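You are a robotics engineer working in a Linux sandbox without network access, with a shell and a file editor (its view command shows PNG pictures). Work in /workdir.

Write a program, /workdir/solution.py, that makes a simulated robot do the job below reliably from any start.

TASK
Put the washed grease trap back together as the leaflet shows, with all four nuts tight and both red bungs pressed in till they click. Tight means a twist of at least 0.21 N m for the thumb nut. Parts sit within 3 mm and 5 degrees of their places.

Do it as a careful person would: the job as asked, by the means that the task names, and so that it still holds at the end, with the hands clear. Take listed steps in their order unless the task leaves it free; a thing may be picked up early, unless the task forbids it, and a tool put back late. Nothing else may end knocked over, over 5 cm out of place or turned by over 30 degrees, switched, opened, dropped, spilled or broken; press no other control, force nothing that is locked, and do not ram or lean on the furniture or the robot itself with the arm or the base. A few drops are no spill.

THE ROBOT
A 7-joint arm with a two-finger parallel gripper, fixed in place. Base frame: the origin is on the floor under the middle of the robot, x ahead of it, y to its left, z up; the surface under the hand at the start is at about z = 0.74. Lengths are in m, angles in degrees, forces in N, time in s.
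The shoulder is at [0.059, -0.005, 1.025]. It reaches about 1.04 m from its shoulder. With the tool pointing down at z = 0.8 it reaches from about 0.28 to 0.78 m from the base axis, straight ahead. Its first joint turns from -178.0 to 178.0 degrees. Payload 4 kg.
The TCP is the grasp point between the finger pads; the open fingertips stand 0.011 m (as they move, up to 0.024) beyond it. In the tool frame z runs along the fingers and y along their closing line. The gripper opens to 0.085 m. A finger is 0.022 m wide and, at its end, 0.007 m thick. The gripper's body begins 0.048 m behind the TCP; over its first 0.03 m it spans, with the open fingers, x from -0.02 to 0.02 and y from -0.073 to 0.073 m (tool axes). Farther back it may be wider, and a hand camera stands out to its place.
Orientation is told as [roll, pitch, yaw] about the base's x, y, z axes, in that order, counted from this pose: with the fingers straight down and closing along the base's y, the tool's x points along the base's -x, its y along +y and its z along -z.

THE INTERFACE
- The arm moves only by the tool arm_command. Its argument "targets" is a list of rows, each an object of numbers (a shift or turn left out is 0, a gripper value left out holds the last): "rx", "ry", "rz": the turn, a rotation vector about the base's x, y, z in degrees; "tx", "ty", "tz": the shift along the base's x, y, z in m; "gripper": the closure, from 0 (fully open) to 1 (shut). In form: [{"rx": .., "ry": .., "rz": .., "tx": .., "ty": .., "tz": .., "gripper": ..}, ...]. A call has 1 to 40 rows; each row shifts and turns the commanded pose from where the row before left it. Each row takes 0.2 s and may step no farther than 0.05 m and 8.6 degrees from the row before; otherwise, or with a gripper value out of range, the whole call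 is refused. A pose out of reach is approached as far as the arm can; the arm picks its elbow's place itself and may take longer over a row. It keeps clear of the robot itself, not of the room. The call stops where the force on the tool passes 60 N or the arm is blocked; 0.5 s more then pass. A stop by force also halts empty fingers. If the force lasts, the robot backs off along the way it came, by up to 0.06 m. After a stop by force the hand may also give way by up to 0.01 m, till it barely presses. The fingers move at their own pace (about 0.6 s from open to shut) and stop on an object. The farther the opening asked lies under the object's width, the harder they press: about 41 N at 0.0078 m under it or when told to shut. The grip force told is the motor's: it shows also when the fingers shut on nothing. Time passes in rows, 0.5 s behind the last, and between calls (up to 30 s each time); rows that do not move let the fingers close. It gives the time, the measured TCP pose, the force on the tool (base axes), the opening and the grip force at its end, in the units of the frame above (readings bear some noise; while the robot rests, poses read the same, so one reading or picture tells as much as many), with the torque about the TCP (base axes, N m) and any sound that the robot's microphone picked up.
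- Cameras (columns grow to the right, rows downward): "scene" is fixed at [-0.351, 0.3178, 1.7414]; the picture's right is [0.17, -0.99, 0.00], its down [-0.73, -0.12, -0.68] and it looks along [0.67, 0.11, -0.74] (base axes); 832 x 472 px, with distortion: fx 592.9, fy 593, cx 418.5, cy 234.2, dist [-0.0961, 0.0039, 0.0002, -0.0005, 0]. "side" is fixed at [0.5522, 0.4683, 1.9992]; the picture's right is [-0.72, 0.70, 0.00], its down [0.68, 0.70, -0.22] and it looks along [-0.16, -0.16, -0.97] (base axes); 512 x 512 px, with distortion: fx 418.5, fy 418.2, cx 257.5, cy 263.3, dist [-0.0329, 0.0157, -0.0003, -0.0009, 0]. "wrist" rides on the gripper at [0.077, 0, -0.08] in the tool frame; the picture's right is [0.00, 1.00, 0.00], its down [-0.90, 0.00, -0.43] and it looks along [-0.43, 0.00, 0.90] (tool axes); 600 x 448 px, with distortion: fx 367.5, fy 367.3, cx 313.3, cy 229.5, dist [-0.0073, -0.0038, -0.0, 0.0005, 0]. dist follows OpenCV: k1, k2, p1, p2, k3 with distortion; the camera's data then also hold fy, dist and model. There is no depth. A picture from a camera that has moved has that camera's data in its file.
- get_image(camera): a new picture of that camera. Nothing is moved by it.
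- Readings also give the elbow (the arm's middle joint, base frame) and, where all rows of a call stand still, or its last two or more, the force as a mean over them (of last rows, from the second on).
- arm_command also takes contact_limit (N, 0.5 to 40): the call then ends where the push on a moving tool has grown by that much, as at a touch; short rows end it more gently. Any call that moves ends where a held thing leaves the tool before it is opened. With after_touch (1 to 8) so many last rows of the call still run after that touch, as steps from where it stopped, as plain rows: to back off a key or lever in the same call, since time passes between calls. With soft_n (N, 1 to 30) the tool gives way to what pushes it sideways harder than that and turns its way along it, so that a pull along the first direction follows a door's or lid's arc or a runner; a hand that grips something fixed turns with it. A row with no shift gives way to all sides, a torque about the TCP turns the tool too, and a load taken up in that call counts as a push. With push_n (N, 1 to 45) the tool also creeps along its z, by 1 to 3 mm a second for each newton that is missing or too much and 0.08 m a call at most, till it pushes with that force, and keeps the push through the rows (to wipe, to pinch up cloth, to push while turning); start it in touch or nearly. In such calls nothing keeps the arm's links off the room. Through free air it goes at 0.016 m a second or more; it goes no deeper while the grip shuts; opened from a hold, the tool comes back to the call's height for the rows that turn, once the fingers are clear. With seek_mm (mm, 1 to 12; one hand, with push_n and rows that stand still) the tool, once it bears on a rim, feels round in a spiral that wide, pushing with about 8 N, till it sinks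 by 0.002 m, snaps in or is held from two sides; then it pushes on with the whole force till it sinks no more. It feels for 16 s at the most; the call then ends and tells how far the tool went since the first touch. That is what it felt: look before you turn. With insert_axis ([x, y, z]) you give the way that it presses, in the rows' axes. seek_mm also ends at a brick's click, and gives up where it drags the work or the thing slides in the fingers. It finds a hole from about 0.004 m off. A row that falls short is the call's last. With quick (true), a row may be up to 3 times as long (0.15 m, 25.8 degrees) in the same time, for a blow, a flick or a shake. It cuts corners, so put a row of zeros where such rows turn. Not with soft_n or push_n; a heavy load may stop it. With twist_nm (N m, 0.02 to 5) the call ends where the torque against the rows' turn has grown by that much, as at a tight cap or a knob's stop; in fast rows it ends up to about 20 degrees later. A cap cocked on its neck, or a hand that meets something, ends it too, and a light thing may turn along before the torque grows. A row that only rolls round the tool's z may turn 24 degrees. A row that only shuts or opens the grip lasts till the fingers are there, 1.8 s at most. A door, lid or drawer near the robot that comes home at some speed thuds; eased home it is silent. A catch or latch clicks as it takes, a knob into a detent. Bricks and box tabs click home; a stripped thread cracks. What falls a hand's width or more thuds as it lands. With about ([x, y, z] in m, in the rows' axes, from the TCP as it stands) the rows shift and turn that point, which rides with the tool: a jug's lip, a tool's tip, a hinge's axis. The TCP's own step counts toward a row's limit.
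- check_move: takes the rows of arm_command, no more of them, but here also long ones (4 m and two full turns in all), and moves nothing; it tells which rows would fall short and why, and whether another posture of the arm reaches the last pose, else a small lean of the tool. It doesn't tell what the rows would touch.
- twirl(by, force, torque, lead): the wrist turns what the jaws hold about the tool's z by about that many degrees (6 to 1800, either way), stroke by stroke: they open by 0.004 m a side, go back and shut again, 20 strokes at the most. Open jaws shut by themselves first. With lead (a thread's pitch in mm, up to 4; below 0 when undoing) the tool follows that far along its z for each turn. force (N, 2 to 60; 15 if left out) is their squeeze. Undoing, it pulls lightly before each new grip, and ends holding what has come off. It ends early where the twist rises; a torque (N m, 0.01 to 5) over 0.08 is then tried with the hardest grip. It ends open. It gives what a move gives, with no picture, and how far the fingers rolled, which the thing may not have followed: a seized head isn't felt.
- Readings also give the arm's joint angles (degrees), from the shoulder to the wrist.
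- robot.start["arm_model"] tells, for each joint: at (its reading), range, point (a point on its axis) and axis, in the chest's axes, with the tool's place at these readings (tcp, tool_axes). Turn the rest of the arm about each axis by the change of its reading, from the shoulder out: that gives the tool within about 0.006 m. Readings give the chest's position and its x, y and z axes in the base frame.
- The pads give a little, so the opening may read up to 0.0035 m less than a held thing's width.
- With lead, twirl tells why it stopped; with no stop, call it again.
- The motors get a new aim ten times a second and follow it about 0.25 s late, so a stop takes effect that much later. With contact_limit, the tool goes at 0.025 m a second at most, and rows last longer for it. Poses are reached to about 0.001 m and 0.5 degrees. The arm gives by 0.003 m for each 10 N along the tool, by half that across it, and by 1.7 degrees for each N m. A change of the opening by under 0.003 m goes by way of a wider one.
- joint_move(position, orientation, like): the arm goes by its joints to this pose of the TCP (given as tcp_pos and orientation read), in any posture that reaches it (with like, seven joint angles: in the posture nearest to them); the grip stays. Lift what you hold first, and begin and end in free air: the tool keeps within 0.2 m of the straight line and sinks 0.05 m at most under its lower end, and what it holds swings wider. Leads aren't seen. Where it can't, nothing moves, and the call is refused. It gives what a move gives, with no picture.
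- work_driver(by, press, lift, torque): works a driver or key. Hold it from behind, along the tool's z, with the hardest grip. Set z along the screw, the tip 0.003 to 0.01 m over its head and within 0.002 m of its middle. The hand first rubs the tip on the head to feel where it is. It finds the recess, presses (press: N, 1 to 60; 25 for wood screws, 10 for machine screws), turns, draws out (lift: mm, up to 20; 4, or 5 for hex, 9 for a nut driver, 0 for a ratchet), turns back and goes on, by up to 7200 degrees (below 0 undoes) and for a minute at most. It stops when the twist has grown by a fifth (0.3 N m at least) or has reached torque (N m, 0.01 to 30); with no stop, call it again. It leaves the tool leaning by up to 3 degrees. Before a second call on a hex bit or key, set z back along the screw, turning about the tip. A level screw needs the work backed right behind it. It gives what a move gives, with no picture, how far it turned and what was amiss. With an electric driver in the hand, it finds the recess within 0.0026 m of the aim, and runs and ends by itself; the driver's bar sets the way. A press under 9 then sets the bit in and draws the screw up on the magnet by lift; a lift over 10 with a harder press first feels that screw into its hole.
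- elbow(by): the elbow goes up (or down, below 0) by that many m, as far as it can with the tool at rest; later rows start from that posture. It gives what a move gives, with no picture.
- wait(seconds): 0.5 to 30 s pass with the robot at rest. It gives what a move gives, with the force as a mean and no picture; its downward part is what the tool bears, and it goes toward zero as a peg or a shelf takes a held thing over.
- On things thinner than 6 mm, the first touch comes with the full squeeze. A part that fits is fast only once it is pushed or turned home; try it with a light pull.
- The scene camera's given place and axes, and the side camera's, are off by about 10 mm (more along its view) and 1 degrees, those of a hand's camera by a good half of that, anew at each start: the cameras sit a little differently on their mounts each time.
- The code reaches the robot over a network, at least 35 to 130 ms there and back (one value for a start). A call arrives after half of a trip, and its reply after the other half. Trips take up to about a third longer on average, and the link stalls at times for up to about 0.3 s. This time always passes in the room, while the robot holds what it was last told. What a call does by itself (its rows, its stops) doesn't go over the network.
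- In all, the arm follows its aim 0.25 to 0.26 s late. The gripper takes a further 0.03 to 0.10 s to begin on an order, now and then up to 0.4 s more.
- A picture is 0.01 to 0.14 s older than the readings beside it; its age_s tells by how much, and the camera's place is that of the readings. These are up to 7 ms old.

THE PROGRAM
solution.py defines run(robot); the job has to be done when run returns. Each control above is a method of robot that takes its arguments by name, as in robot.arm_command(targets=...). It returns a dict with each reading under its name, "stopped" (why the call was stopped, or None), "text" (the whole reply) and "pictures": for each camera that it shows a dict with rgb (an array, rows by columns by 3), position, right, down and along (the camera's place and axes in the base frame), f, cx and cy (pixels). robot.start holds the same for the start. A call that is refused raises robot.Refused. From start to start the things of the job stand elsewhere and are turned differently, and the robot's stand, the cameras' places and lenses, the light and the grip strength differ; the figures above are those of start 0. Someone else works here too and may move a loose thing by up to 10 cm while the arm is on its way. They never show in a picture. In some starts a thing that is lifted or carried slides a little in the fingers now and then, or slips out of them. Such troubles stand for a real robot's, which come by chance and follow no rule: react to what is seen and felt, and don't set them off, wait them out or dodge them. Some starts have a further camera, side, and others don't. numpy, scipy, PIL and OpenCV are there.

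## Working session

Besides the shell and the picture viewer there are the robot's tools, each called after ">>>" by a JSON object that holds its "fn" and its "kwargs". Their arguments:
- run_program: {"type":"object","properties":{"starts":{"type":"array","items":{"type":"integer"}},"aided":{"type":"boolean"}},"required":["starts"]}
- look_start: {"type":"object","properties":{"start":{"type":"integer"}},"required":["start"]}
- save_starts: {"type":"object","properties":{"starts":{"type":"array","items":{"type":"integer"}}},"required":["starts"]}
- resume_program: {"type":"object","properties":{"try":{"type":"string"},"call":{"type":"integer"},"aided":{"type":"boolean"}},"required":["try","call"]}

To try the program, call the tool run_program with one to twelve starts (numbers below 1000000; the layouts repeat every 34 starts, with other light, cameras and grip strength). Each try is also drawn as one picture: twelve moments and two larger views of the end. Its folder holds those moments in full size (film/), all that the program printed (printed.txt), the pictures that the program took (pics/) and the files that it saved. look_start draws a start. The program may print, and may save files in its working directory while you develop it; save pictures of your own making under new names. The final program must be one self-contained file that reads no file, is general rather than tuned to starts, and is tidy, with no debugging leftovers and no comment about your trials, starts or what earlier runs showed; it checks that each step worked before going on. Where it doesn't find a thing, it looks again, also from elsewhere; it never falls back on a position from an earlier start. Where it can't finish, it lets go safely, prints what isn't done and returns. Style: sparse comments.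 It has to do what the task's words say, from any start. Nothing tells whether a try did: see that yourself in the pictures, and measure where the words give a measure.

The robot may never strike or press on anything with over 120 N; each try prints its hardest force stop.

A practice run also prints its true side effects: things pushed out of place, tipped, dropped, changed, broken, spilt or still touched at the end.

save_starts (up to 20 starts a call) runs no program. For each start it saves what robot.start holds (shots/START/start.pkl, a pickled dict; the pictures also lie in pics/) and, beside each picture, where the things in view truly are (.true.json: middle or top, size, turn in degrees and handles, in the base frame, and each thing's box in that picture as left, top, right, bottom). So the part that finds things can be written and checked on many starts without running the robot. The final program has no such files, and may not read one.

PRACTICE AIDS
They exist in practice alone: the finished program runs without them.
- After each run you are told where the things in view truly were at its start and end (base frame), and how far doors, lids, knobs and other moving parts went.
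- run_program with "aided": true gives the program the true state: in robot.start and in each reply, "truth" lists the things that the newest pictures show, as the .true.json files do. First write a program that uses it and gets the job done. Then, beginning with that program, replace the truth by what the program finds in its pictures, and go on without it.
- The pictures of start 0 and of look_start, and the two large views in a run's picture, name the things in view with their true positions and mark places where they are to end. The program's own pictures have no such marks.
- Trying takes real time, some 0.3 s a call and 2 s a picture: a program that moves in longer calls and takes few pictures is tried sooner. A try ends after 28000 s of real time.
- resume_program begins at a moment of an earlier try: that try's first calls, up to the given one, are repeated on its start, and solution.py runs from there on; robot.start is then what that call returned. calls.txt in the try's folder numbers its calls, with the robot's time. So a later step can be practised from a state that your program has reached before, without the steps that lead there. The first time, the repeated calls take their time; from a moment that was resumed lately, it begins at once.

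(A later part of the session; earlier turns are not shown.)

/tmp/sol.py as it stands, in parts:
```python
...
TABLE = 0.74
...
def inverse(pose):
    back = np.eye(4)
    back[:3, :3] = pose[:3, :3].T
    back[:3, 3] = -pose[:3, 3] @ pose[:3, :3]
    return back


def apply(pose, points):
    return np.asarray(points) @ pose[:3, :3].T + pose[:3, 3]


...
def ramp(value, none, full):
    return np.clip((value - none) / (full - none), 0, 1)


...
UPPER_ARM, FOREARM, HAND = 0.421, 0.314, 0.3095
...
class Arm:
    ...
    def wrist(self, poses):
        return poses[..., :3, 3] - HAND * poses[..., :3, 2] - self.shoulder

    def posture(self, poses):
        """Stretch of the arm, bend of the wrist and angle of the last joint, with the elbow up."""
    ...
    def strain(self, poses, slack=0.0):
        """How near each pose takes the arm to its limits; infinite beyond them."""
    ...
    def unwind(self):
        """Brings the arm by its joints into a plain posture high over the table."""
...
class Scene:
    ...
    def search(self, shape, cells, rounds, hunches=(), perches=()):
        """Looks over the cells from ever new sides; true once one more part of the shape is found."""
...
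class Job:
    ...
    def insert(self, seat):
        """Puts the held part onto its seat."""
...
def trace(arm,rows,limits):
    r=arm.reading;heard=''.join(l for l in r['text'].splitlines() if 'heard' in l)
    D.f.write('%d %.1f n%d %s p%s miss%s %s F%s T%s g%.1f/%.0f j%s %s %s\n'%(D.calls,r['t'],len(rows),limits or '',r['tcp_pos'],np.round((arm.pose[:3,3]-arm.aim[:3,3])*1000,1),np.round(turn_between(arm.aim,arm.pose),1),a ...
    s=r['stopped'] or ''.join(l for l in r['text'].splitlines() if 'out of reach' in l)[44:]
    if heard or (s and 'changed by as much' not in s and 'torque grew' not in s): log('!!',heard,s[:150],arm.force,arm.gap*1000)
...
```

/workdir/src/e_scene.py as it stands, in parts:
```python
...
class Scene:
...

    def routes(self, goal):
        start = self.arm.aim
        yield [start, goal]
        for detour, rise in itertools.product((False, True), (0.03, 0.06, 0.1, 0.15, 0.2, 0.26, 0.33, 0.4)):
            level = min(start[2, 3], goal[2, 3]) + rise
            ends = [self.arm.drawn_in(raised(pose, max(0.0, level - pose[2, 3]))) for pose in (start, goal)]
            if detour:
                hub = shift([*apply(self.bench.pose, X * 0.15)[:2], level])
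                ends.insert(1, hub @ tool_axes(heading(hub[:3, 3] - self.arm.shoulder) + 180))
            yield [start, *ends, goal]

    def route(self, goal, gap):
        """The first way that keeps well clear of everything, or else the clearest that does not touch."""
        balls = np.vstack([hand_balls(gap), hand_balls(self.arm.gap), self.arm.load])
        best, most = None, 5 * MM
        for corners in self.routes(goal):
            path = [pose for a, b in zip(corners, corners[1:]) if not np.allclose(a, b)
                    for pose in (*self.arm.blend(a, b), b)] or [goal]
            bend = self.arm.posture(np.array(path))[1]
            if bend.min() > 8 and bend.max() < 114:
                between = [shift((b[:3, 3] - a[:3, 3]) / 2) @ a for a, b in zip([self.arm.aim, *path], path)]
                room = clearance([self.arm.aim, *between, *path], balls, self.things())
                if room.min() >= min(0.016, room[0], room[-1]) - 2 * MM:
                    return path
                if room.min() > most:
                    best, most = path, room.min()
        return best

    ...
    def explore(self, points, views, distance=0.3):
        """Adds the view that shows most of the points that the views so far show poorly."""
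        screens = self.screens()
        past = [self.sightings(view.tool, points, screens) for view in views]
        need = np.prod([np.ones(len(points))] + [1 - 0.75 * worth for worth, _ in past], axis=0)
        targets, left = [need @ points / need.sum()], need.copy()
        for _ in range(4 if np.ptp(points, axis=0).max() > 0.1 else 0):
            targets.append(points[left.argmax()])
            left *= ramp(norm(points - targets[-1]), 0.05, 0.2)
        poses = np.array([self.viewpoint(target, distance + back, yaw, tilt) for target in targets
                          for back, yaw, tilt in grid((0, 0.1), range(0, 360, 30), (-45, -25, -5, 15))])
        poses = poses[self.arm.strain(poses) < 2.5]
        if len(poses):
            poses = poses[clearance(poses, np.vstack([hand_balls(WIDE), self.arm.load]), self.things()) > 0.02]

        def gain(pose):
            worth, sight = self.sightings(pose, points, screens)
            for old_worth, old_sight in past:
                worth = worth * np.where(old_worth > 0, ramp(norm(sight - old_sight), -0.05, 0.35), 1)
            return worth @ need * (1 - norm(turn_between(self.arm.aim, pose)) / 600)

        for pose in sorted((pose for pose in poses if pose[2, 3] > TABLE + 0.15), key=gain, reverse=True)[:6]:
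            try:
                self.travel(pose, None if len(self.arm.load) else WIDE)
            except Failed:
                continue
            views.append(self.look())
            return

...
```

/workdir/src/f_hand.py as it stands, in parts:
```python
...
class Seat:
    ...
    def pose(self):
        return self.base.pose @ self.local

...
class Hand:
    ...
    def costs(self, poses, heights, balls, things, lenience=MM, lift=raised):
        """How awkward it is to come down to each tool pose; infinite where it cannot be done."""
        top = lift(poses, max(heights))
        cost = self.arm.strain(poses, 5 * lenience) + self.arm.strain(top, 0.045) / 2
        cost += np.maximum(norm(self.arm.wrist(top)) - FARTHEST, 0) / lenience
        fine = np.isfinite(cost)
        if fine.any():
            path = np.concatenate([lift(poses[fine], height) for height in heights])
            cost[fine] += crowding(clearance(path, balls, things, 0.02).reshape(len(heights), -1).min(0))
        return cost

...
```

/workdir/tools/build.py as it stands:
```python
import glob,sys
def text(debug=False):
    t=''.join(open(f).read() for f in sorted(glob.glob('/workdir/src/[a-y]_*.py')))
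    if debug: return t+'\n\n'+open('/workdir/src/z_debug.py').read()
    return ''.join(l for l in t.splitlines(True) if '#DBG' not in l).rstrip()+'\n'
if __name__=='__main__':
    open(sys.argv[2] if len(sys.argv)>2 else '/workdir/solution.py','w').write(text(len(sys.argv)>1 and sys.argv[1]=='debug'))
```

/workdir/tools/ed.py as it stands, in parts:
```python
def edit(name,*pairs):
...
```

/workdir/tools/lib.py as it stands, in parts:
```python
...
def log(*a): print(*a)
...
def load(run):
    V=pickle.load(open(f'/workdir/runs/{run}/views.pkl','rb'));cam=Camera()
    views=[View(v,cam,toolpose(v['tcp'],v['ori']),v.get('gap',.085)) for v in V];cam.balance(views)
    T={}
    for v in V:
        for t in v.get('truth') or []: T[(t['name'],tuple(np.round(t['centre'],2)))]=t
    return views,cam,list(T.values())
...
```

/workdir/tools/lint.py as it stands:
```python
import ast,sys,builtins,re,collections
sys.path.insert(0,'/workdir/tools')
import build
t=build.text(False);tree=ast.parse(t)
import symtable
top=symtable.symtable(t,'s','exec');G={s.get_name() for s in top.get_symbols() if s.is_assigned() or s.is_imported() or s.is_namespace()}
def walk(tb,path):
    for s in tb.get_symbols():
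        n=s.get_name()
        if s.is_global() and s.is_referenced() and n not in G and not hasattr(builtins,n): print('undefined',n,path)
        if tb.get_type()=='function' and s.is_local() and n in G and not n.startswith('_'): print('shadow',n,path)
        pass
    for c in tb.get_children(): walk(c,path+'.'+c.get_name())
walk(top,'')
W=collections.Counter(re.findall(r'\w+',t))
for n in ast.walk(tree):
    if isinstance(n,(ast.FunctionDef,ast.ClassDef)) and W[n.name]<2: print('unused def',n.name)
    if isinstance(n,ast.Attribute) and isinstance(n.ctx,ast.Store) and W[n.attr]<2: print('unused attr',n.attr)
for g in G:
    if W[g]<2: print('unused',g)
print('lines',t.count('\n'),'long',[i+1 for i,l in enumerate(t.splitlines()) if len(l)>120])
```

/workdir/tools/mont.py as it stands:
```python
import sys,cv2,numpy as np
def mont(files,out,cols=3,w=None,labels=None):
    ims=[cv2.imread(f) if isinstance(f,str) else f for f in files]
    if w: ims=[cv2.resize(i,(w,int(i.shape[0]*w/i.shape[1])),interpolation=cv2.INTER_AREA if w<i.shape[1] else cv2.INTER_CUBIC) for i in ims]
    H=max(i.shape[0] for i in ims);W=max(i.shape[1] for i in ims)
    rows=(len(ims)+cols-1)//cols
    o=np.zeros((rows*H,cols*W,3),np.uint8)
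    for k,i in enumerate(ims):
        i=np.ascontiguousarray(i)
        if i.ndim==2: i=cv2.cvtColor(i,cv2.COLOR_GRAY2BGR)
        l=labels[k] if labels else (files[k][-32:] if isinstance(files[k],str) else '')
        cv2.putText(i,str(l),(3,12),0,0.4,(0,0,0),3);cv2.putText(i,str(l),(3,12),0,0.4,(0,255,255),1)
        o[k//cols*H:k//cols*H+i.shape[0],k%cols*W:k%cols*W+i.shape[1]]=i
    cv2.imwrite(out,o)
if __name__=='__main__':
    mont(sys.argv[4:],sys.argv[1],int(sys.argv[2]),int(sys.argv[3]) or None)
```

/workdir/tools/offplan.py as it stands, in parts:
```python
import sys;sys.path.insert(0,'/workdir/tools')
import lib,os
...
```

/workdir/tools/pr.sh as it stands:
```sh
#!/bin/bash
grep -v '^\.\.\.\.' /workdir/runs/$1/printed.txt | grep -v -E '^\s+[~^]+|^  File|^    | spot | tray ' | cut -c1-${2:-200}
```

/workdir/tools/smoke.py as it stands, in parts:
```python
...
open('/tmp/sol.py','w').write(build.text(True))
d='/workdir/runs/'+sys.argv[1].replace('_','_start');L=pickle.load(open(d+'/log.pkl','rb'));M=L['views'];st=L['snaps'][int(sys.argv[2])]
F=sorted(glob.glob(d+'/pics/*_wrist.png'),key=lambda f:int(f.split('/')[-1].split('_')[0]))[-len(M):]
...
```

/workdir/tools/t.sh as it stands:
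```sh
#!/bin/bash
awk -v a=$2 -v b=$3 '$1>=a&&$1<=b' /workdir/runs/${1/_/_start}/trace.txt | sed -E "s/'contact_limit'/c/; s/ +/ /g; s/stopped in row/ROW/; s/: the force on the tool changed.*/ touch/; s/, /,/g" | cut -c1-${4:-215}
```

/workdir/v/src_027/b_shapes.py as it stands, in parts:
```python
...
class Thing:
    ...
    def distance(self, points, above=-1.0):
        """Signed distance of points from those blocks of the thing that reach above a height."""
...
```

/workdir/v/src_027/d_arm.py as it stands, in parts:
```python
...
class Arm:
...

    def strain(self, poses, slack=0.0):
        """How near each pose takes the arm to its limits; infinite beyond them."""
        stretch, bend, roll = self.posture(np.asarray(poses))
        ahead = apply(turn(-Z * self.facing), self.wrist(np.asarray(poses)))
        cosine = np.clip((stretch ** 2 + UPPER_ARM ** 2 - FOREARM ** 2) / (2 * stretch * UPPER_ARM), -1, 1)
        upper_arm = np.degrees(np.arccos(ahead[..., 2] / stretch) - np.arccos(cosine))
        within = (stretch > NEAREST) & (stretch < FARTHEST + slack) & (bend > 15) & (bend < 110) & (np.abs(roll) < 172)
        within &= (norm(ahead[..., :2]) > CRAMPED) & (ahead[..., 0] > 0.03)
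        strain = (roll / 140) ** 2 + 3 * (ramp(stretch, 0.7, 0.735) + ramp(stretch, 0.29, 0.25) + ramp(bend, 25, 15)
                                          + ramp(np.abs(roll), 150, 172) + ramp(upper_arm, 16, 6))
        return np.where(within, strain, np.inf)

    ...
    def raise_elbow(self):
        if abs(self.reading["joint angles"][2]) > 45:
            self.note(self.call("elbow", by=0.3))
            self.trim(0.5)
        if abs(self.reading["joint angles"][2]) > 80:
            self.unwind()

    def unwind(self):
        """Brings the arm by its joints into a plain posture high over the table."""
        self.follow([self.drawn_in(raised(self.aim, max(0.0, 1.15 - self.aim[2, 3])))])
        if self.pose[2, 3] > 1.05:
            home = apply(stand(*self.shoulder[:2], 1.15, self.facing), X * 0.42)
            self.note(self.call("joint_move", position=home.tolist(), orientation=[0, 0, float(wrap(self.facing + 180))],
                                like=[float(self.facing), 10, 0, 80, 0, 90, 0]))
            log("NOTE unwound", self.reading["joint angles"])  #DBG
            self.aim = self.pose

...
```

```bash
cd /workdir; tools/t.sh 028_1 168 192 | cut -c1-200; tools/pr.sh 028_start1 | awk '$1>=160 && $1<=220' | cut -c1-170 | head -30
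```

```text
169 368.0 n10 p[0.3908,0.3829,0.9079] miss[-0.1 -0.2 0.1] [-0.1 -0.1 0. ] F[-0.05 -0.22 0.21] T[-0.01,0.01,-0.01] g85.4/0 j[ 30 39 10 98 123 -67 -47] 
171 371.0 n10 p[0.3142,0.508,0.9537] miss[-0.1 0.5 -0.4] [ 0.1 -0.1 -0.1] F[-0.14 0.04 0.28] T[0.03,-0.01,0.01] g85.4/0 j[ 90 44 55 75 140 -76 -125] 
174 376.2 n8 p[0.2246,0.5883,0.9533] miss[-0.5 -0.9 -0.3] [ 0.1 -0. -0.1] F[-0.4 0.24 -0.21] T[0.02,0.02,0.03] g85.4/0 j[ 91 44 37 63 152 -75 -147] 
176 380.4 n16 p[0.271,0.4738,0.9426] miss[0.8 1.4 0.4] [-0.1 -0.2 0.1] F[ 0.19 0. -0.06] T[0.0,-0.01,0.01] g85.4/0 j[107 39 55 89 160 -60 -52] 
179 390.1 n40 p[0.4449,0.133,1.0114] miss[-81.7 159.9 -35.7] [ 2.5 -0.4 105.9] F[ 0.1 -0.1 -0.5] T[0.0,-0.01,-0.01] g85.4/0 j[ 64 70 126 98 119 -118 -176] 
180 390.9 n5 p[0.4428,0.1316,1.0201] miss[ -2.1 -1.4 -129.9] [ 0.1 -0.1 0.5] F[0.4 0. 0.6] T[0.03,-0.01,-0.03] g85.4/0 j[ 64 68 126 97 120 -118 -175] 
181 391.7 n18 p[0.4437,0.1309,1.0202] miss[-82.9 157.8 -26.9] [ 2.6 -0.6 105.9] F[0.4 0. 0.4] T[0.0,-0.01,-0.02] g85.4/0 j[ 63 68 126 97 120 -118 -176] 
182 392.5 n5 p[0.4424,0.1294,1.0283] miss[ -1.3 -1.5 -121.7] [ 0.2 -0.3 0.3] F[-0.9 -0.2 1.1] T[-0.04,-0.02,-0.02] g85.4/0 j[ 64 67 127 96 120 -118 -175] 
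183 393.4 n18 p[0.4424,0.1273,1.0279] miss[-84.2 154.2 -19.2] [ 2.4 -1. 105.7] F[-0.8 0.6 -0.4] T[0.01,-0.02,-0.02] g85.4/0 j[ 63 67 127 96 120 -118 -175] 
184 394.2 n5 p[0.4415,0.1258,1.0394] miss[ -0.9 -1.5 -110.6] [-0. 0. 0.5] F[0.3 0. 0.2] T[-0.03,0.0,0.0] g85.4/0 j[ 64 66 127 95 121 -118 -176] 
186 395.9 n4 p[0.4405,0.124,1.0478] miss[ -1.1 -1.8 -102.2] [ 0.3 -0.4 0.5] F[-0.2 -0.2 -0.7] T[0.01,0.03,0.0] g85.4/0 j[ 64 64 127 95 122 -118 -175] 
187 396.8 n14 p[0.4406,0.1225,1.0477] miss[-93.8 160.2 0.6] [ 2.4 -0.9 76.3] F[ 0. 0.7 -0.5] T[-0.01,0.02,0.02] g85.4/0 j[ 64 64 127 95 122 -118 -175] 
188 397.6 n4 p[0.4406,0.1207,1.0557] miss[ 0. -1.8 -94.3] [-0.1 -0.1 0.5] F[-0.3 0.2 0.3] T[0.04,0.0,-0.01] g85.4/0 j[ 63 64 127 94 122 -118 -175] 
190 417.5 n19 p[0.5343,-0.0379,1.0479] miss[-0.1 -0.2 0.8] [ 0. -0.1 0.4] F[0.46 0.31 0.03] T[-0.03,-0.03,0.01] g85.4/0 j[ 15 26 27 75 -7 83 -108] 
192 422.8 n21 p[0.2414,-0.3767,1.0476] miss[ 0.8 -0.4 0.3] [ 0. -0.1 0.4] F[-0.2 -0.27 -0.13] T[0.01,-0.03,-0.02] g85.4/0 j[-29 16 42 92 -7 73 -48] 
163 v57 340s likeliest cartridge 2 0.395 [0.327 0.482 0.751] 85.5 <err 0.0 0.4 -0.8 t90>
163 v57 340s examine [0.283 0.487 0.749]
163 v57 340s likeliest cartridge 2 0.405 [0.327 0.482 0.756] 95.9 <err 0.5 0.4 3.7 t90>
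165 v58 347s likeliest cartridge 3 0.454 [0.327 0.483 0.753] 87.1 <err 0.2 0.6 1.3 t90>
168 v59 360s likeliest cartridge 4 0.431 [0.327 0.483 0.753] 89.3 <err 0.1 0.5 1.2 t90>
172 v61 371s likeliest cartridge 4 0.461 [0.327 0.482 0.753] 87.3 <err 0.3 0.4 1.4 t90>
177 v63 380s likeliest cartridge 6 0.482 [0.328 0.482 0.753] 90.5 <err 0.6 0.2 1.1 t90>
179 v63 390s !!  an: row 31 (row 31: joint 6, 7 at its end (1 is at the shoulder); short by 0.005 m and 3.0 degrees) [0.1 -0.1 -0.5] 85.4
180 v63 391s !!  an: row 1 (row 1: joint 6, 7 at its end (1 is at the shoulder); short by 0.019 m and 0.0 degrees) [0.4 0.000 0.6] 85.4
181 v63 392s !!  an: row 1 (row 1: joint 6, 7 at its end (1 is at the shoulder); short by 0.011 m and 7.0 degrees) [0.4 0.000 0.4] 85.4
182 v63 392s !!  an: row 1 (row 1: joint 6, 7 at its end (1 is at the shoulder); short by 0.018 m and 0.0 degrees) [-0.9 -0.2 1.1] 85.4
183 v63 393s !!  an: row 1 (row 1: joint 6, 7 at its end (1 is at the shoulder); short by 0.011 m and 7.0 degrees) [-0.8 0.6 -0.4] 85.4
184 v63 394s !!  an: row 1 (row 1: joint 6, 7 at its end (1 is at the shoulder); short by 0.014 m and 0.0 degrees) [0.3 0.000 0.2] 85.4
186 v63 396s !!  an: row 1 (row 1: joint 6, 7 at its end (1 is at the shoulder); short by 0.019 m and 0.0 degrees) [-0.2 -0.2 -0.7] 85.4
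187 v63 397s !!  an: row 1 (row 1: joint 6, 7 at its end (1 is at the shoulder); short by 0.015 m and 7.0 degrees) [0.000 0.7 -0.5] 85.4
188 v63 398s !!  an: row 1 (row 1: joint 6, 7 at its end (1 is at the shoulder); short by 0.018 m and 0.0 degrees) [-0.3 0.2 0.3] 85.4
189 v63 413s NOTE unwound [1.3 14.6 2 70.4 -0.3 95 0.2]
193 v65 423s likeliest cartridge 2 0.000
197 v67 434s likeliest cartridge 4 0.000
197 v67 434s examine [0.286 0.485 0.749]
201 v69 440s likeliest cartridge 2 0.45 [0.327 0.482 0.752] 87.8 <err 0.3 0.4 -0.2 t90>
203 v70 446s likeliest cartridge 3 0.505 [0.327 0.482 0.752] 89.3 <err 0.4 0.5 0.0 t90>
205 v71 453s likeliest cartridge 4 0.521 [0.327 0.482 0.753] 87.4 <err -0.0 0.3 0.8 t90>
205 v71 453s NOTE via 0.0 chosen 20.3 tilt 31 [15.5 0.000 65.5] 41.6 [0.327 0.482 0.753] 87.4
208 v72 464s refine cartridge [-0.328 0.001 1.31] 88.4 0.731 <err -0.3 0.3 1.4 t90>
210 v73 466s refine cartridge [-0.262 0.058 0.156] 88.6 0.652 <err -0.6 0.3 1.4 t90>
212 v74 468s refine cartridge [-0.519 0.017 0.074] 89 0.488 <err -1.1 0.4 1.1 t90>
215 v75 471s grip 24 23.2 34 <err -1.1 0.2 1.2 t90>
217 v75 473s NOTE fault there is no clear way <err -1.7 -0.0 1.0 t90>
220 v76 478s in hand [0.015 0.168 -0.11] 88.9 0.738 0.738 <err -1.2 0.5 0.9 t89>
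```

```bash
cd /workdir; python3 - <<'E'
import glob,re,numpy as np
for d in sorted(glob.glob('runs/02[0148]_start*')):
    J=[]
    for l in open(d+'/trace.txt'):
        m=re.search(r' j\[([-\d ]+)\]',l)
        if m: J.append([int(l.split()[0])]+list(map(int,m.group(1).split())))
    J=np.array(J)
    if (J[:,6]<5).any() or (abs(J[:,5])>100).any(): print(d,'j6<5:',(J[:,6]<5).sum(),J[J[:,6]<5][:1],'min j6',J[:,6].min(),'max j5',abs(J[:,5]).max(),'max j3',abs(J[:,3]).max())
E
```

```text
runs/020_start14 j6<5: 7 [[456 -11  39 -37 121 -20   4  70]] min j6 -6 max j5 56 max j3 90
runs/020_start17 j6<5: 1 [[131  80  39  52 117   3   1 -48]] min j6 1 max j5 62 max j3 62
runs/020_start29 j6<5: 6 [[310 -55  40 -37 121 -16   3  66]] min j6 -6 max j5 42 max j3 63
runs/020_start9 j6<5: 4 [[822  -7  24 -48 127  22  -5   5]] min j6 -115 max j5 175 max j3 95
runs/021_start6 j6<5: 4 [[475 102  48  36 119  27   0 -83]] min j6 0 max j5 46 max j3 63
runs/028_start1 j6<5: 15 [[164  -8  42 -62 135 -10  -9  64]] min j6 -118 max j5 162 max j3 148
runs/028_start12 j6<5: 5 [[183 -58  72 -62 113 -33  -1 -71]] min j6 -1 max j5 63 max j3 82
runs/028_start13 j6<5: 0 [] min j6 12 max j5 118 max j3 96
runs/028_start2 j6<5: 3 [[321 100  33  37 130  15   4 -82]] min j6 3 max j5 94 max j3 84
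runs/028_start20 j6<5: 1 [[263  93  38  43 111  27   0 -63]] min j6 0 max j5 63 max j3 67
runs/028_start27 j6<5: 5 [[106 115  46  60  76 137 -82 -56]] min j6 -82 max j5 140 max j3 122
runs/028_start3 j6<5: 6 [[312  64  67  58 116  22 -18  -6]] min j6 -25 max j5 81 max j3 66
runs/028_start4 j6<5: 0 [] min j6 11 max j5 106 max j3 85
runs/028_start7 j6<5: 5 [[ 44 -69  40 -63 133  -2  -5  55]] min j6 -5 max j5 110 max j3 76
runs/028_start9 j6<5: 1 [[ 44 -25  44 -37  99  12   4  24]] min j6 4 max j5 47 max j3 66
```

```bash
cd /workdir; cp -r src v/src_028; cat > /tmp/e.py <<'E'
import sys;sys.path.insert(0,'/workdir/tools')
from ed import edit
edit('d_','''        if abs(self.reading["joint angles"][2]) > 80:
            self.unwind()''','''        if abs(self.reading["joint angles"][2]) > 80 or self.reading["joint angles"][5] < -20:
            self.unwind()''',
'''        if self.pose[2, 3] > 1.05:''','''        if self.pose[2, 3] > (1.05 if len(self.load) else 1.0):''')
edit('e_','''            bend = self.arm.posture(np.array(path))[1]
            if bend.min() > 8 and bend.max() < 114:''','''            easy = np.abs(self.arm.posture(np.array([self.arm.aim, *path]))[1] - 61) < 53
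            if np.all(easy[1:] >= easy[:-1]):''',
'''    def routes(self, goal):''','''    def strain(self, poses, slack=0.0):
        """The arm's own strain at each pose, and that of bringing the forearm near the wall."""
        room = self.bench.distance(self.arm.wrist(poses) + self.arm.shoulder, TABLE + 0.1)
        return self.arm.strain(poses, slack) + np.where(room > 0.085, 8 * ramp(room, 0.15, 0.085), np.inf)

    def routes(self, goal):''',
'''poses = poses[self.arm.strain(poses) < 2.5]''','''poses = poses[self.strain(poses) < 2.5]''')
edit('f_','''cost = self.arm.strain(poses, 5 * lenience) +''','''cost = self.scene.strain(poses, 5 * lenience) +''')
E
python3 /tmp/e.py; grep -n -A22 "def distance" src/b_shapes.py; cat tools/op.sh tools/offplan.py; ls v/w*.pkl | wc -l
```

```text
311:    def distance(self, points, above=-1.0):
312-        """Signed distance of points from those blocks of the thing that reach above a height."""
313-        solids = self.shape.solids
314-        over = np.abs(apply(inverse(self.pose), points)[..., None, :] - solids[:, :3]) - solids[:, 3:6]
315-
316-        def corner(a, b):
317-            return np.hypot(np.maximum(a, 0), np.maximum(b, 0)) + np.minimum(np.maximum(a, b), 0)
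318-
319-        radius = solids[:, 6]
320-        distances = corner(corner(over[..., 0] + radius, over[..., 1] + radius) - radius, over[..., 2])
321-        return distances.min(-1, initial=1.0, where=self.spans()[1] > np.asarray(above)[..., None])
322-
323-    def hides(self, points, eye):
324-        solids, back = self.shape.solids, inverse(self.pose)
325-        start = apply(back, points)[:, None] - solids[:, :3]
326-        ray = ((eye - points) @ self.pose[:3, :3])[:, None] + 1e-9
327-        half = solids[:, 3:6] - 0.8 * MM
328-        sides = (-half - start) / ray, (half - start) / ray
329-        enter, leave = np.minimum(*sides).max(-1), np.maximum(*sides).min(-1)
330-        square = (ray[..., :2] ** 2).sum(-1)
331-        nearest = np.clip(-(start * ray)[..., :2].sum(-1) / square, np.maximum(enter, 0), leave)
332-        within = norm(start[..., :2] + nearest[..., None] * ray[..., :2]) < half[:, 0]
333-        return ((leave > np.maximum(enter, 0)) & (enter < 1) & (within | (solids[:, 6] == 0))).any(-1)
#!/bin/bash
cd /workdir; L=($(ls v/w[0-9]*.pkl | sed 's/[^0-9]//g' | sort -n)); [ $# -gt 0 ] && L=($@); n=$(( (${#L[@]}+1)/2 ))
(python3 tools/offplan.py ${L[@]:0:$n} > /tmp/o1 2>&1 & python3 tools/offplan.py ${L[@]:$n} > /tmp/o2 2>&1; wait); cat /tmp/o1 /tmp/o2 | sed -E 's/ [a-z]{3}[0-9](\([-0-9,]*\))?( |$)/ /g; s/ [a-z]{3}[0-9](\([-0-9,]*\))?( |$)/ /g;s/ blu13 / /' | cut -c1-300
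import sys;sys.path.insert(0,'/workdir/tools')
import lib,os
from lib import *
out=[];lib.log=lambda *a:out.append(a);lib.trace=lambda *a:None
PL=[];lib.describe=lambda p,seat:PL.append((p,'%.0f'%p.cost+('D' if p.drag is not None else '(%d)'%round(np.degrees(np.arcsin(-(p.pose@p.grasp)[2,0])))+('' if p.seat is seat else 'V%s'%p.seat.angle))))
class Fake:
    def __init__(s,st):
        s.start=pickle.load(open(f'shots/{st}/start.pkl','rb'));s.pose=toolpose(s.start['tcp_pos'],s.start['orientation']);s.gap=.085;s.j7=s.start['joint angles'][6];s.ext=[0,0,180,0]
    def arm_command(s,targets,**k):
        a=s.job.arm
        for r in targets:
            s.pose=shift([r.get(c,0) for c in('tx','ty','tz')])@swing(s.pose[:3,3],[r.get(c,0) for c in('rx','ry','rz')])@s.pose
            if 'gripper' in r: s.gap=max(.085*(1-r['gripper']),s.width)
            st,b,ro=a.posture(s.pose);s.j7+=wrap(ro-s.j7);s.ext=[max(s.ext[0],st*1000),max(s.ext[1],b),min(s.ext[2],b),max(s.ext[3],abs(s.j7))]
        return s.wait()
    Refused=KeyError
    def wait(s,**k):
        return {'t':0,'tcp_pos':s.pose[:3,3],'orientation':Rotation.from_matrix((s.pose@FINGERS_DOWN)[:3,:3]).as_euler('xyz',degrees=True),'finger_gap':s.gap,'wrist_force':[0,0,0],'torque':[0,0,0],'grip_force':0,'stopped':None,'text':'','joint angles':[0]*6+[s.j7]}
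def world(s):
    r=Fake(s);j=r.job=Job(r);sc=j.scene;T=undump(pickle.load(open(f'v/w{s}.pkl','rb')));r.width=0
    sc.tank=T[0];sc.bench=T[1];sc.fixtures=[t for t in T[1:] if t.shape not in PARTS];sc.loose=[t for t in T if t.shape in PARTS]
    for t in sc.loose:
        if t.shape is not LID: t.pose[2,3]=sc.floor_under(t.middle)
    j.arm.follow([raised(j.arm.aim,1.15-j.arm.aim[2,3])]);sc.look=lambda:None;j.arm.facing=heading(sc.bench.pose[:,0]);h=j.hand
    sc.refine=lambda t,v:t;sc.track_tank=lambda *a:True;sc.track_trays=lambda *a:0;lib.traced=lambda *a:lib.NUT;h.check_grip=lambda:None;h.aim_at_mark=lambda *a:np.eye(4)
    def again(t):
        if t not in sc.loose:
            if slant(t.pose)<40: t.pose=shift(t.middle)
            t.pose=raised(t.pose,sc.floor_under(t.middle+.012*Z)-t.bottom);sc.loose.append(t)
        else: t.pose=shift(PL[-1][0].drag)@t.pose
    sc.find_again=again
    return r,j
HAVE=sorted(int(f[3:-4]) for f in glob.glob('v/w[0-9]*.pkl'))
if __name__=='__main__':
  for s in [int(a) for a in sys.argv[1:]] or HAVE:
    r,j=world(s);sc=j.scene;h=j.hand
    o=f'{s}:';t0=time.time()
    for seat in leaflet_steps(sc.tank):
        if not any(t.shape is seat.shape for t in sc.loose): o+=' none';continue
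        r.width=HOLDS[seat.shape].width;PL.clear();err=''
        try:
            j.fetch(seat);goal=h.bring(seat);h.lower(goal,seat,HOME);h.release();h.back_off(max(.07,seat.hover))
        except Failed as e:
            err='!'+str(e)[:16].upper()
            if h.shape: h.release()
            else: sc.loose.remove([t for t in sc.loose if t.shape is seat.shape][0])
        o+=' '+seat.shape.name[:3]+'>'.join(x for _,x in PL).replace('(0)','')+err
        sc.mounted.append(Thing(seat.shape,seat.pose))
    print(o,'t%.0f'%(time.time()-t0),np.round(r.ext).astype(int),flush=True)
def why(pose,balls,things,lim=.003):
    pts=apply(pose,balls[:,:3]);o=[]
    for t in things:
        d=t.distance(pts,(pts[:,2]-balls[:,3]).min())-balls[:,3]
        if d.min()<lim:o.append((t.shape.name,float(round(d.min()*1000,1)),np.round(balls[d.argmin()]*1000)))
    return o
35
```

```bash
cd /workdir; export OMP_NUM_THREADS=1 OPENBLAS_NUM_THREADS=1; cat > /tmp/w.py <<'E'
import sys;sys.path.insert(0,'/workdir/tools')
from lib import *
o=[]
for d in sorted(glob.glob('runs/02[014]_start*')):
    L=pickle.load(open(d+'/log.pkl','rb'));B=L['snaps'][0]['fixtures'][0][2];c0=L['snaps'][0]['call']
    y=[(apply(inverse(B),apply(v['tool'],-Z*HAND))[1]+.6) for v in L['views'] if v['call']>c0]
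    o.append('%s:%.0f'%(d[5:].replace('start',''),min(y)*1000))
print(' '.join(o))
E
python3 /tmp/w.py; python3 tools/lint.py | tail -20; python3 tools/smoke.py 024_68 0 "s.find_again(s.parts(COLLAR)[0]); p=hand.plan(s.parts(STANDPIPE),steps[0]); describe(p,steps[0]); hand.pick(p)" | tail -8
```

```text
020_10:107 020_12:74 020_14:128 020_15:162 020_16:208 020_17:94 020_19:205 020_24:120 020_29:115 020_6:109 020_7:106 020_9:121 021_20:198 021_21:148 021_23:95 021_25:167 021_27:81 021_28:106 021_30:78 021_31:73 021_32:74 021_33:76 021_6:101 021_9:121 024_68:76 024_69:98 024_70:93 024_71:71 024_72:91 024_76:184 024_78:106 024_79:192 024_81:80 024_86:122 024_90:117 024_94:128
shadow hy .Shape.frame
shadow hy .Shape.block
shadow hy .tray_shape
undefined self .Scene.top
unused def run
unused run
lines 2277 long [1086, 1097, 1320, 1487, 1738, 1980, 1990, 2016, 2020, 2158]
25 v12 29s examine [0.633 0.552 0.749]
29 v14 40s likeliest collar 2 0.455 [0.619 0.559 0.754] 59.3 <?>
31 v15 41s likeliest collar 3 0.547 [0.624 0.552 0.752] 65.3 <?>
31 v15 41s chosen 1.64 tilt 0 [0.000 0.000 63.3] 49.7 [0.491 -0.055 0.774] 0.000
33 v16 46s refine standpipe [0.717 -0.603 -0.962] 0.000 0.737 <?>
35 v17 47s refine standpipe [-0.004 -0.118 0.000] 0.000 0.699 <?>
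37 v18 48s refine standpipe [0.046 -0.008 0.000] 0.000 0.621 <?>
time 8.774772882461548
```

```bash
cd /workdir; export OMP_NUM_THREADS=1 OPENBLAS_NUM_THREADS=1; sed -i "s/if v\['call'\]>c0\]/if v['call']>c0 and v['tool'][2,3]<.87]/" /tmp/w.py; python3 /tmp/w.py; cat > /tmp/w2.py <<'E'
import sys;sys.path.insert(0,'/workdir/tools')
from lib import *
for d in ('020_start12','021_start31','024_start71'):
    L=pickle.load(open('runs/'+d+'/log.pkl','rb'));B=L['snaps'][0]['fixtures'][0][2];c0=L['snaps'][0]['call']
    for v in L['views']:
        w=apply(inverse(B),apply(v['tool'],-Z*HAND))
        if w[1]+.6<.085 and v['call']>c0: print(d,v['call'],w,apply(inverse(B),v['tool'][:3,3]),v['held'] and v['held'][0])
E
python3 /tmp/w2.py
```

```text
020_10:107 020_12:74 020_14:129 020_15:162 020_16:208 020_17:94 020_19:205 020_24:120 020_29:115 020_6:109 020_7:106 020_9:140 021_20:198 021_21:149 021_23:95 021_25:167 021_27:81 021_28:106 021_30:78 021_31:75 021_32:74 021_33:119 021_6:101 021_9:140 024_68:104 024_69:98 024_70:218 024_71:71 024_72:100 024_76:184 024_78:106 024_79:192 024_81:184 024_86:122 024_90:117 024_94:128
020_start12 73 [ 0.097 -0.521  0.44 ] [ 0.097 -0.522  0.131] None
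020_start12 75 [ 0.099 -0.523  0.41 ] [ 0.099 -0.524  0.101] None
020_start12 77 [ 0.099 -0.525  0.38 ] [ 0.098 -0.524  0.07 ] None
020_start12 80 [ 0.099 -0.526  0.381] [ 0.099 -0.525  0.071] bell
021_start31 79 [ 0.242 -0.527  0.44 ] [ 0.243 -0.528  0.131] None
021_start31 81 [ 0.24  -0.524  0.411] [ 0.241 -0.525  0.101] None
021_start31 83 [ 0.239 -0.524  0.38 ] [ 0.24  -0.525  0.071] None
021_start31 86 [ 0.241 -0.525  0.38 ] [ 0.24  -0.525  0.071] bell
024_start71 109 [ 0.214 -0.527  0.44 ] [ 0.217 -0.526  0.13 ] None
024_start71 111 [ 0.215 -0.527  0.409] [ 0.217 -0.526  0.1  ] None
024_start71 113 [ 0.216 -0.528  0.38 ] [ 0.217 -0.529  0.071] None
024_start71 116 [ 0.217 -0.529  0.38 ] [ 0.217 -0.53   0.071] bell
```

```bash
cd /workdir; sed -i 's/np.where(room > 0.085, 8 \* ramp(room, 0.15, 0.085), np.inf)/np.where(room > 0.068, 8 * ramp(room, 0.14, 0.068), np.inf)/' src/e_scene.py; python3 tools/build.py debug; grep -c "0.068" solution.py
```

```text
1
```

>>> {"fn": "run_program", "kwargs": {"starts": [40,41,42,43,44,45,46,47,48,49,50,51], "aided": true}}

```text
start 40: the program ran to its end; ended at 1782 s after 835 calls; force stops 0; side effects: none; picture: runs/029_start40/film.png
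truly, at the start (base frame, m): grease trap tank middle [0.41, 0.542, 0.808], turned -50.0 degrees; strainer basket middle [0.589, 0.194, 0.794], turned -44.0 degrees; slotted black baffle middle [0.615, 0.357, 0.795], turned 45.0 degrees; blue weir baffle middle [0.581, 0.324, 0.795], turned 45.0 degrees; orange outlet baffle middle [0.649, 0.391, 0.795], turned 45.0 degrees; enzyme cartridge middle [0.464, 0.243, 0.788], turned -164.0 degrees; white standpipe middle [0.834, 0.404, 0.773], turned 100.0 degrees; grey trap bell middle [0.681, 0.129, 0.773], turned -68.0 degrees; grease trap lid middle [0.075, 0.835, 0.777], turned -28.0 degrees; nylon collar middle [0.149, 0.445, 0.744], turned -46.0 degrees; nylon collar middle [0.282, 0.318, 0.744], turned -71.0 degrees; nylon collar middle [0.169, 0.493, 0.748], turned 35.0 degrees; nylon collar middle [0.381, 0.382, 0.748], turned 33.0 degrees; thumb nut middle [0.301, 0.455, 0.751], turned 110.0 degrees; thumb nut middle [0.197, 0.385, 0.747], turned -78.0 degrees; thumb nut middle [0.081, 0.505, 0.747], turned -25.0 degrees
truly, at the end (base frame, m): grease trap tank middle [0.41, 0.542, 0.808], turned -50.0 degrees; strainer basket middle [0.353, 0.61, 0.797], turned -50.0 degrees; slotted black baffle middle [0.381, 0.578, 0.798], turned 130.0 degrees; blue weir baffle middle [0.413, 0.539, 0.798], turned 130.0 degrees; orange outlet baffle middle [0.441, 0.503, 0.798], turned 130.0 degrees; enzyme cartridge middle [0.396, 0.558, 0.791], turned -159.0 degrees; white standpipe middle [0.467, 0.473, 0.78], turned 25.0 degrees; grey trap bell middle [0.467, 0.473, 0.812], turned -93.0 degrees; grease trap lid middle [0.41, 0.541, 0.878], turned -50.0 degrees; nylon collar middle [0.36, 0.686, 0.864], turned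 -161.0 degrees; nylon collar middle [0.46, 0.397, 0.864], turned -66.0 degrees; nylon collar middle [0.276, 0.617, 0.864], turned 41.0 degrees; nylon collar middle [0.544, 0.467, 0.864], turned -33.0 degrees; thumb nut middle [0.361, 0.687, 0.876], turned 46.0 degrees; thumb nut middle [0.544, 0.467, 0.876], turned -177.0 degrees; thumb nut middle [0.276, 0.617, 0.876], turned 162.0 degrees
.....................................................................................................................................................................................................................................................................................................................................................................................................................................................................................................................................................................................................................................................................................................................................................................................................................................................................................................................................................................................................................................................................................................................................................................................................................................................................................................................................................................................................................................................................................................................................................................................................................................................................................................................................................................................................................................................................................................................................................................................................................................................................................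..............................................................................................................................................................................................................................................................................................................................................................................................................................................................
835 v150 1782s END left 0 real 2.13e+03 cpu 246

start 41: the program ran to its end; ended at 2014 s after 1101 calls; force stops 0; side effects: none; picture: runs/029_start41/film.png
truly, at the start (base frame, m): grease trap tank middle [0.503, 0.442, 0.808], turned -37.0 degrees; strainer basket middle [0.569, 0.12, 0.794], turned 50.0 degrees; slotted black baffle middle [0.693, 0.23, 0.795], turned 45.0 degrees; blue weir baffle middle [0.66, 0.197, 0.795], turned 45.0 degrees; orange outlet baffle middle [0.727, 0.264, 0.795], turned 45.0 degrees; enzyme cartridge middle [0.869, 0.067, 0.784], turned 14.0 degrees; white standpipe middle [0.663, -0.1, 0.773], turned 111.0 degrees; grey trap bell middle [0.675, 0.03, 0.777], turned -92.0 degrees; grease trap lid middle [0.205, 0.703, 0.777], turned -72.0 degrees; nylon collar middle [0.392, 0.24, 0.748], turned -118.0 degrees; nylon collar middle [0.337, 0.36, 0.748], turned 18.0 degrees; nylon collar middle [0.304, 0.207, 0.744], turned -19.0 degrees; nylon collar middle [0.174, 0.395, 0.744], turned 139.0 degrees; thumb nut middle [0.366, 0.328, 0.751], turned -112.0 degrees; thumb nut middle [0.409, 0.162, 0.751], turned -138.0 degrees; thumb nut middle [0.414, 0.277, 0.751], turned 148.0 degrees
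truly, at the end (base frame, m): grease trap tank middle [0.503, 0.441, 0.808], turned -37.0 degrees; strainer basket middle [0.432, 0.495, 0.797], turned 143.0 degrees; slotted black baffle middle [0.467, 0.47, 0.798], turned 143.0 degrees; blue weir baffle middle [0.507, 0.439, 0.798], turned 143.0 degrees; enzyme cartridge middle [0.486, 0.454, 0.791], turned 33.0 degrees; white standpipe middle [0.576, 0.388, 0.78], turned 79.0 degrees; grey trap bell middle [0.575, 0.388, 0.812], turned -134.0 degrees; grease trap lid middle [0.504, 0.442, 0.878], turned -37.0 degrees; nylon collar middle [0.356, 0.484, 0.864], turned -112.0 degrees; nylon collar middle [0.65, 0.399, 0.864], turned 31.0 degrees; nylon collar middle [0.584, 0.312, 0.864], turned -22.0 degrees; nylon collar middle [0.422, 0.572, 0.864], turned 86.0 degrees; thumb nut middle [0.584, 0.311, 0.876], turned 141.0 degrees; thumb nut middle [0.422, 0.572, 0.876], turned 132.0 degrees; thumb nut middle [0.356, 0.484, 0.876], turned 62.0 degrees; thumb nut middle [0.651, 0.399, 0.876], turned -48.0 degrees
.................................................................................................................................................................................................................................................................................................................................................................................................................................................................................................................................................................................................................................................................................................................................................................................................................................................................................................................................................................................................................................................................................................................................................................................................................................................................................................................................................................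.................................................................................................................................................................................................................................................................................................................................................................................................................................................................................................................................................................................................................................................................................................................................................................................................................................................................................................................................................................................................................................................................................................................................................................................
1101 v156 2014s END left 0 real 2.44e+03 cpu 125

start 42: the program ran to its end; ended at 1423 s after 722 calls; force stops 0; side effects: none; picture: runs/029_start42/film.png
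truly, at the start (base frame, m): grease trap tank middle [0.699, -0.037, 0.808], turned -103.0 degrees; strainer basket middle [0.557, -0.335, 0.794], turned 0.0 degrees; slotted black baffle middle [0.687, -0.332, 0.795], turned 0.0 degrees; blue weir baffle middle [0.64, -0.332, 0.795], turned 0.0 degrees; orange outlet baffle middle [0.735, -0.332, 0.795], turned 0.0 degrees; enzyme cartridge middle [0.557, -0.456, 0.788], turned -144.0 degrees; white standpipe middle [0.487, -0.354, 0.777], turned -125.0 degrees; grey trap bell middle [0.677, -0.546, 0.773], turned 83.0 degrees; grease trap lid middle [0.627, 0.4, 0.776], turned -20.0 degrees; nylon collar middle [0.407, -0.071, 0.744], turned 41.0 degrees; nylon collar middle [0.458, -0.11, 0.748], turned 28.0 degrees; nylon collar middle [0.534, 0.057, 0.748], turned 76.0 degrees; nylon collar middle [0.398, -0.277, 0.744], turned 28.0 degrees; thumb nut middle [0.526, 0.013, 0.751], turned -90.0 degrees; thumb nut middle [0.526, -0.047, 0.751], turned -90.0 degrees; thumb nut middle [0.41, -0.117, 0.747], turned -156.0 degrees
truly, at the end (base frame, m): grease trap tank middle [0.698, -0.036, 0.808], turned -103.0 degrees; strainer basket middle [0.718, 0.05, 0.797], turned 77.0 degrees; slotted black baffle middle [0.709, 0.008, 0.798], turned 77.0 degrees; blue weir baffle middle [0.697, -0.04, 0.798], turned 77.0 degrees; orange outlet baffle middle [0.688, -0.085, 0.798], turned 77.0 degrees; enzyme cartridge middle [0.702, -0.015, 0.791], turned -127.0 degrees; white standpipe middle [0.679, -0.124, 0.78], turned -48.0 degrees; grey trap bell middle [0.679, -0.124, 0.812], turned 81.0 degrees; grease trap lid middle [0.699, -0.035, 0.878], turned 77.0 degrees; nylon collar middle [0.614, -0.164, 0.864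], turned 40.0 degrees; nylon collar middle [0.783, 0.091, 0.864], turned 35.0 degrees; nylon collar middle [0.721, -0.187, 0.864], turned 44.0 degrees; nylon collar middle [0.677, 0.116, 0.864], turned 35.0 degrees; thumb nut middle [0.721, -0.188, 0.876], turned 121.0 degrees; thumb nut middle [0.783, 0.091, 0.876], turned 128.0 degrees; thumb nut middle [0.676, 0.115, 0.876], turned 112.0 degrees
.............................................................................................................................................................................................................................................................................................................................................................................................................................................................................................................................................................................................................................................................................................................................................................................................................................................................................................................................................................................................................................................................................................................................................................................................................................................................................................................................................................................................................................................................................................................................................................................................................................................................................................................................................................................................................................................................................................................................................................................................................................................................................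.....................................................................................................................................................................................................................................................................................................................................................................................................................................................................
722 v138 1423s END left 0 real 1.73e+03 cpu 80.2

start 43: the program ran to its end; ended at 1786 s after 855 calls; force stops 0; side effects: none; picture: runs/029_start43/film.png
truly, at the start (base frame, m): grease trap tank middle [0.487, 0.419, 0.808], turned -50.0 degrees; strainer basket middle [0.577, 0.12, 0.794], turned -38.0 degrees; slotted black baffle middle [0.691, 0.224, 0.795], turned 45.0 degrees; blue weir baffle middle [0.658, 0.19, 0.795], turned 45.0 degrees; orange outlet baffle middle [0.725, 0.258, 0.795], turned 45.0 degrees; enzyme cartridge middle [0.796, -0.001, 0.784], turned -132.0 degrees; white standpipe middle [0.895, 0.114, 0.773], turned -172.0 degrees; grey trap bell middle [0.637, -0.009, 0.777], turned 45.0 degrees; grease trap lid middle [0.329, 0.755, 0.777], turned 42.0 degrees; nylon collar middle [0.222, 0.363, 0.748], turned 44.0 degrees; nylon collar middle [0.269, 0.422, 0.748], turned 7.0 degrees; nylon collar middle [0.39, 0.117, 0.744], turned -163.0 degrees; nylon collar middle [0.211, 0.293, 0.744], turned -40.0 degrees; thumb nut middle [0.311, 0.316, 0.751], turned -172.0 degrees; thumb nut middle [0.431, 0.249, 0.751], turned -22.0 degrees; thumb nut middle [0.171, 0.432, 0.747], turned -148.0 degrees
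truly, at the end (base frame, m): grease trap tank middle [0.487, 0.419, 0.808], turned -50.0 degrees; strainer basket middle [0.43, 0.487, 0.797], turned -50.0 degrees; slotted black baffle middle [0.458, 0.454, 0.798], turned 130.0 degrees; blue weir baffle middle [0.49, 0.416, 0.798], turned 130.0 degrees; orange outlet baffle middle [0.52, 0.381, 0.798], turned 130.0 degrees; enzyme cartridge middle [0.473, 0.435, 0.791], turned -107.0 degrees; white standpipe middle [0.545, 0.35, 0.78], turned 133.0 degrees; grey trap bell middle [0.545, 0.35, 0.812], turned 11.0 degrees; grease trap lid middle [0.486, 0.418, 0.878], turned 130.0 degrees; nylon collar middle [0.622, 0.344, 0.864], turned 69.0 degrees; nylon collar middle [0.537, 0.274, 0.864], turned -36.0 degrees; nylon collar middle [0.353, 0.494, 0.864], turned -158.0 degrees; nylon collar middle [0.437, 0.564, 0.864], turned -45.0 degrees; thumb nut middle [0.621, 0.344, 0.876], turned 108.0 degrees; thumb nut middle [0.537, 0.274, 0.876], turned 107.0 degrees; thumb nut middle [0.353, 0.493, 0.876], turned 88.0 degrees
.......................................................................................................................................................................................................................................................................................................................................................................................................................................................................................................................................................................................................................................................................................................................................................................................................................................................................................................................................................................................................................................................................................................................................................................................................................................................................................................................................................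............................................................................................................................................................................................................................................................................................................................................................................................................................................................................................................................................................................................................................................................................................................................................................................................................................................................................................................................................................................................................................................................................................................................................................................................
855 v144 1786s END left 0 real 2.04e+03 cpu 104

start 44: the program ran to its end; ended at 1656 s after 837 calls; force stops 0; side effects: none; picture: runs/029_start44/film.png
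truly, at the start (base frame, m): grease trap tank middle [0.44, 0.578, 0.808], turned -62.0 degrees; strainer basket middle [0.468, 0.225, 0.794], turned 26.0 degrees; slotted black baffle middle [0.579, 0.322, 0.795], turned 45.0 degrees; blue weir baffle middle [0.546, 0.288, 0.795], turned 45.0 degrees; orange outlet baffle middle [0.613, 0.356, 0.795], turned 45.0 degrees; enzyme cartridge middle [0.67, 0.465, 0.784], turned 171.0 degrees; white standpipe middle [0.387, 0.186, 0.777], turned 131.0 degrees; grey trap bell middle [0.701, 0.149, 0.773], turned -149.0 degrees; grease trap lid middle [0.078, 0.836, 0.777], turned -158.0 degrees; nylon collar middle [0.267, 0.393, 0.748], turned 137.0 degrees; nylon collar middle [0.31, 0.41, 0.748], turned 79.0 degrees; nylon collar middle [0.154, 0.485, 0.748], turned -69.0 degrees; nylon collar middle [0.275, 0.245, 0.744], turned 0.0 degrees; thumb nut middle [0.215, 0.492, 0.751], turned 38.0 degrees; thumb nut middle [0.174, 0.341, 0.747], turned -107.0 degrees; thumb nut middle [0.257, 0.46, 0.751], turned 5.0 degrees
truly, at the end (base frame, m): grease trap tank middle [0.44, 0.578, 0.808], turned -62.0 degrees; strainer basket middle [0.399, 0.656, 0.797], turned -62.0 degrees; slotted black baffle middle [0.418, 0.619, 0.798], turned 118.0 degrees; blue weir baffle middle [0.442, 0.575, 0.798], turned 118.0 degrees; orange outlet baffle middle [0.464, 0.534, 0.798], turned 118.0 degrees; enzyme cartridge middle [0.43, 0.597, 0.791], turned 173.0 degrees; white standpipe middle [0.481, 0.5, 0.78], turned -137.0 degrees; grease trap lid middle [0.441, 0.578, 0.878], turned 118.0 degrees; nylon collar middle [0.422, 0.731, 0.864], turned -170.0 degrees; nylon collar middle [0.458, 0.427, 0.864], turned 72.0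 degrees; nylon collar middle [0.325, 0.679, 0.864], turned -80.0 degrees; nylon collar middle [0.556, 0.478, 0.864], turned 19.0 degrees; thumb nut middle [0.555, 0.477, 0.876], turned -101.0 degrees; thumb nut middle [0.325, 0.679, 0.876], turned -141.0 degrees; thumb nut middle [0.422, 0.731, 0.876], turned -77.0 degrees; thumb nut middle [0.458, 0.426, 0.876], turned 138.0 degrees
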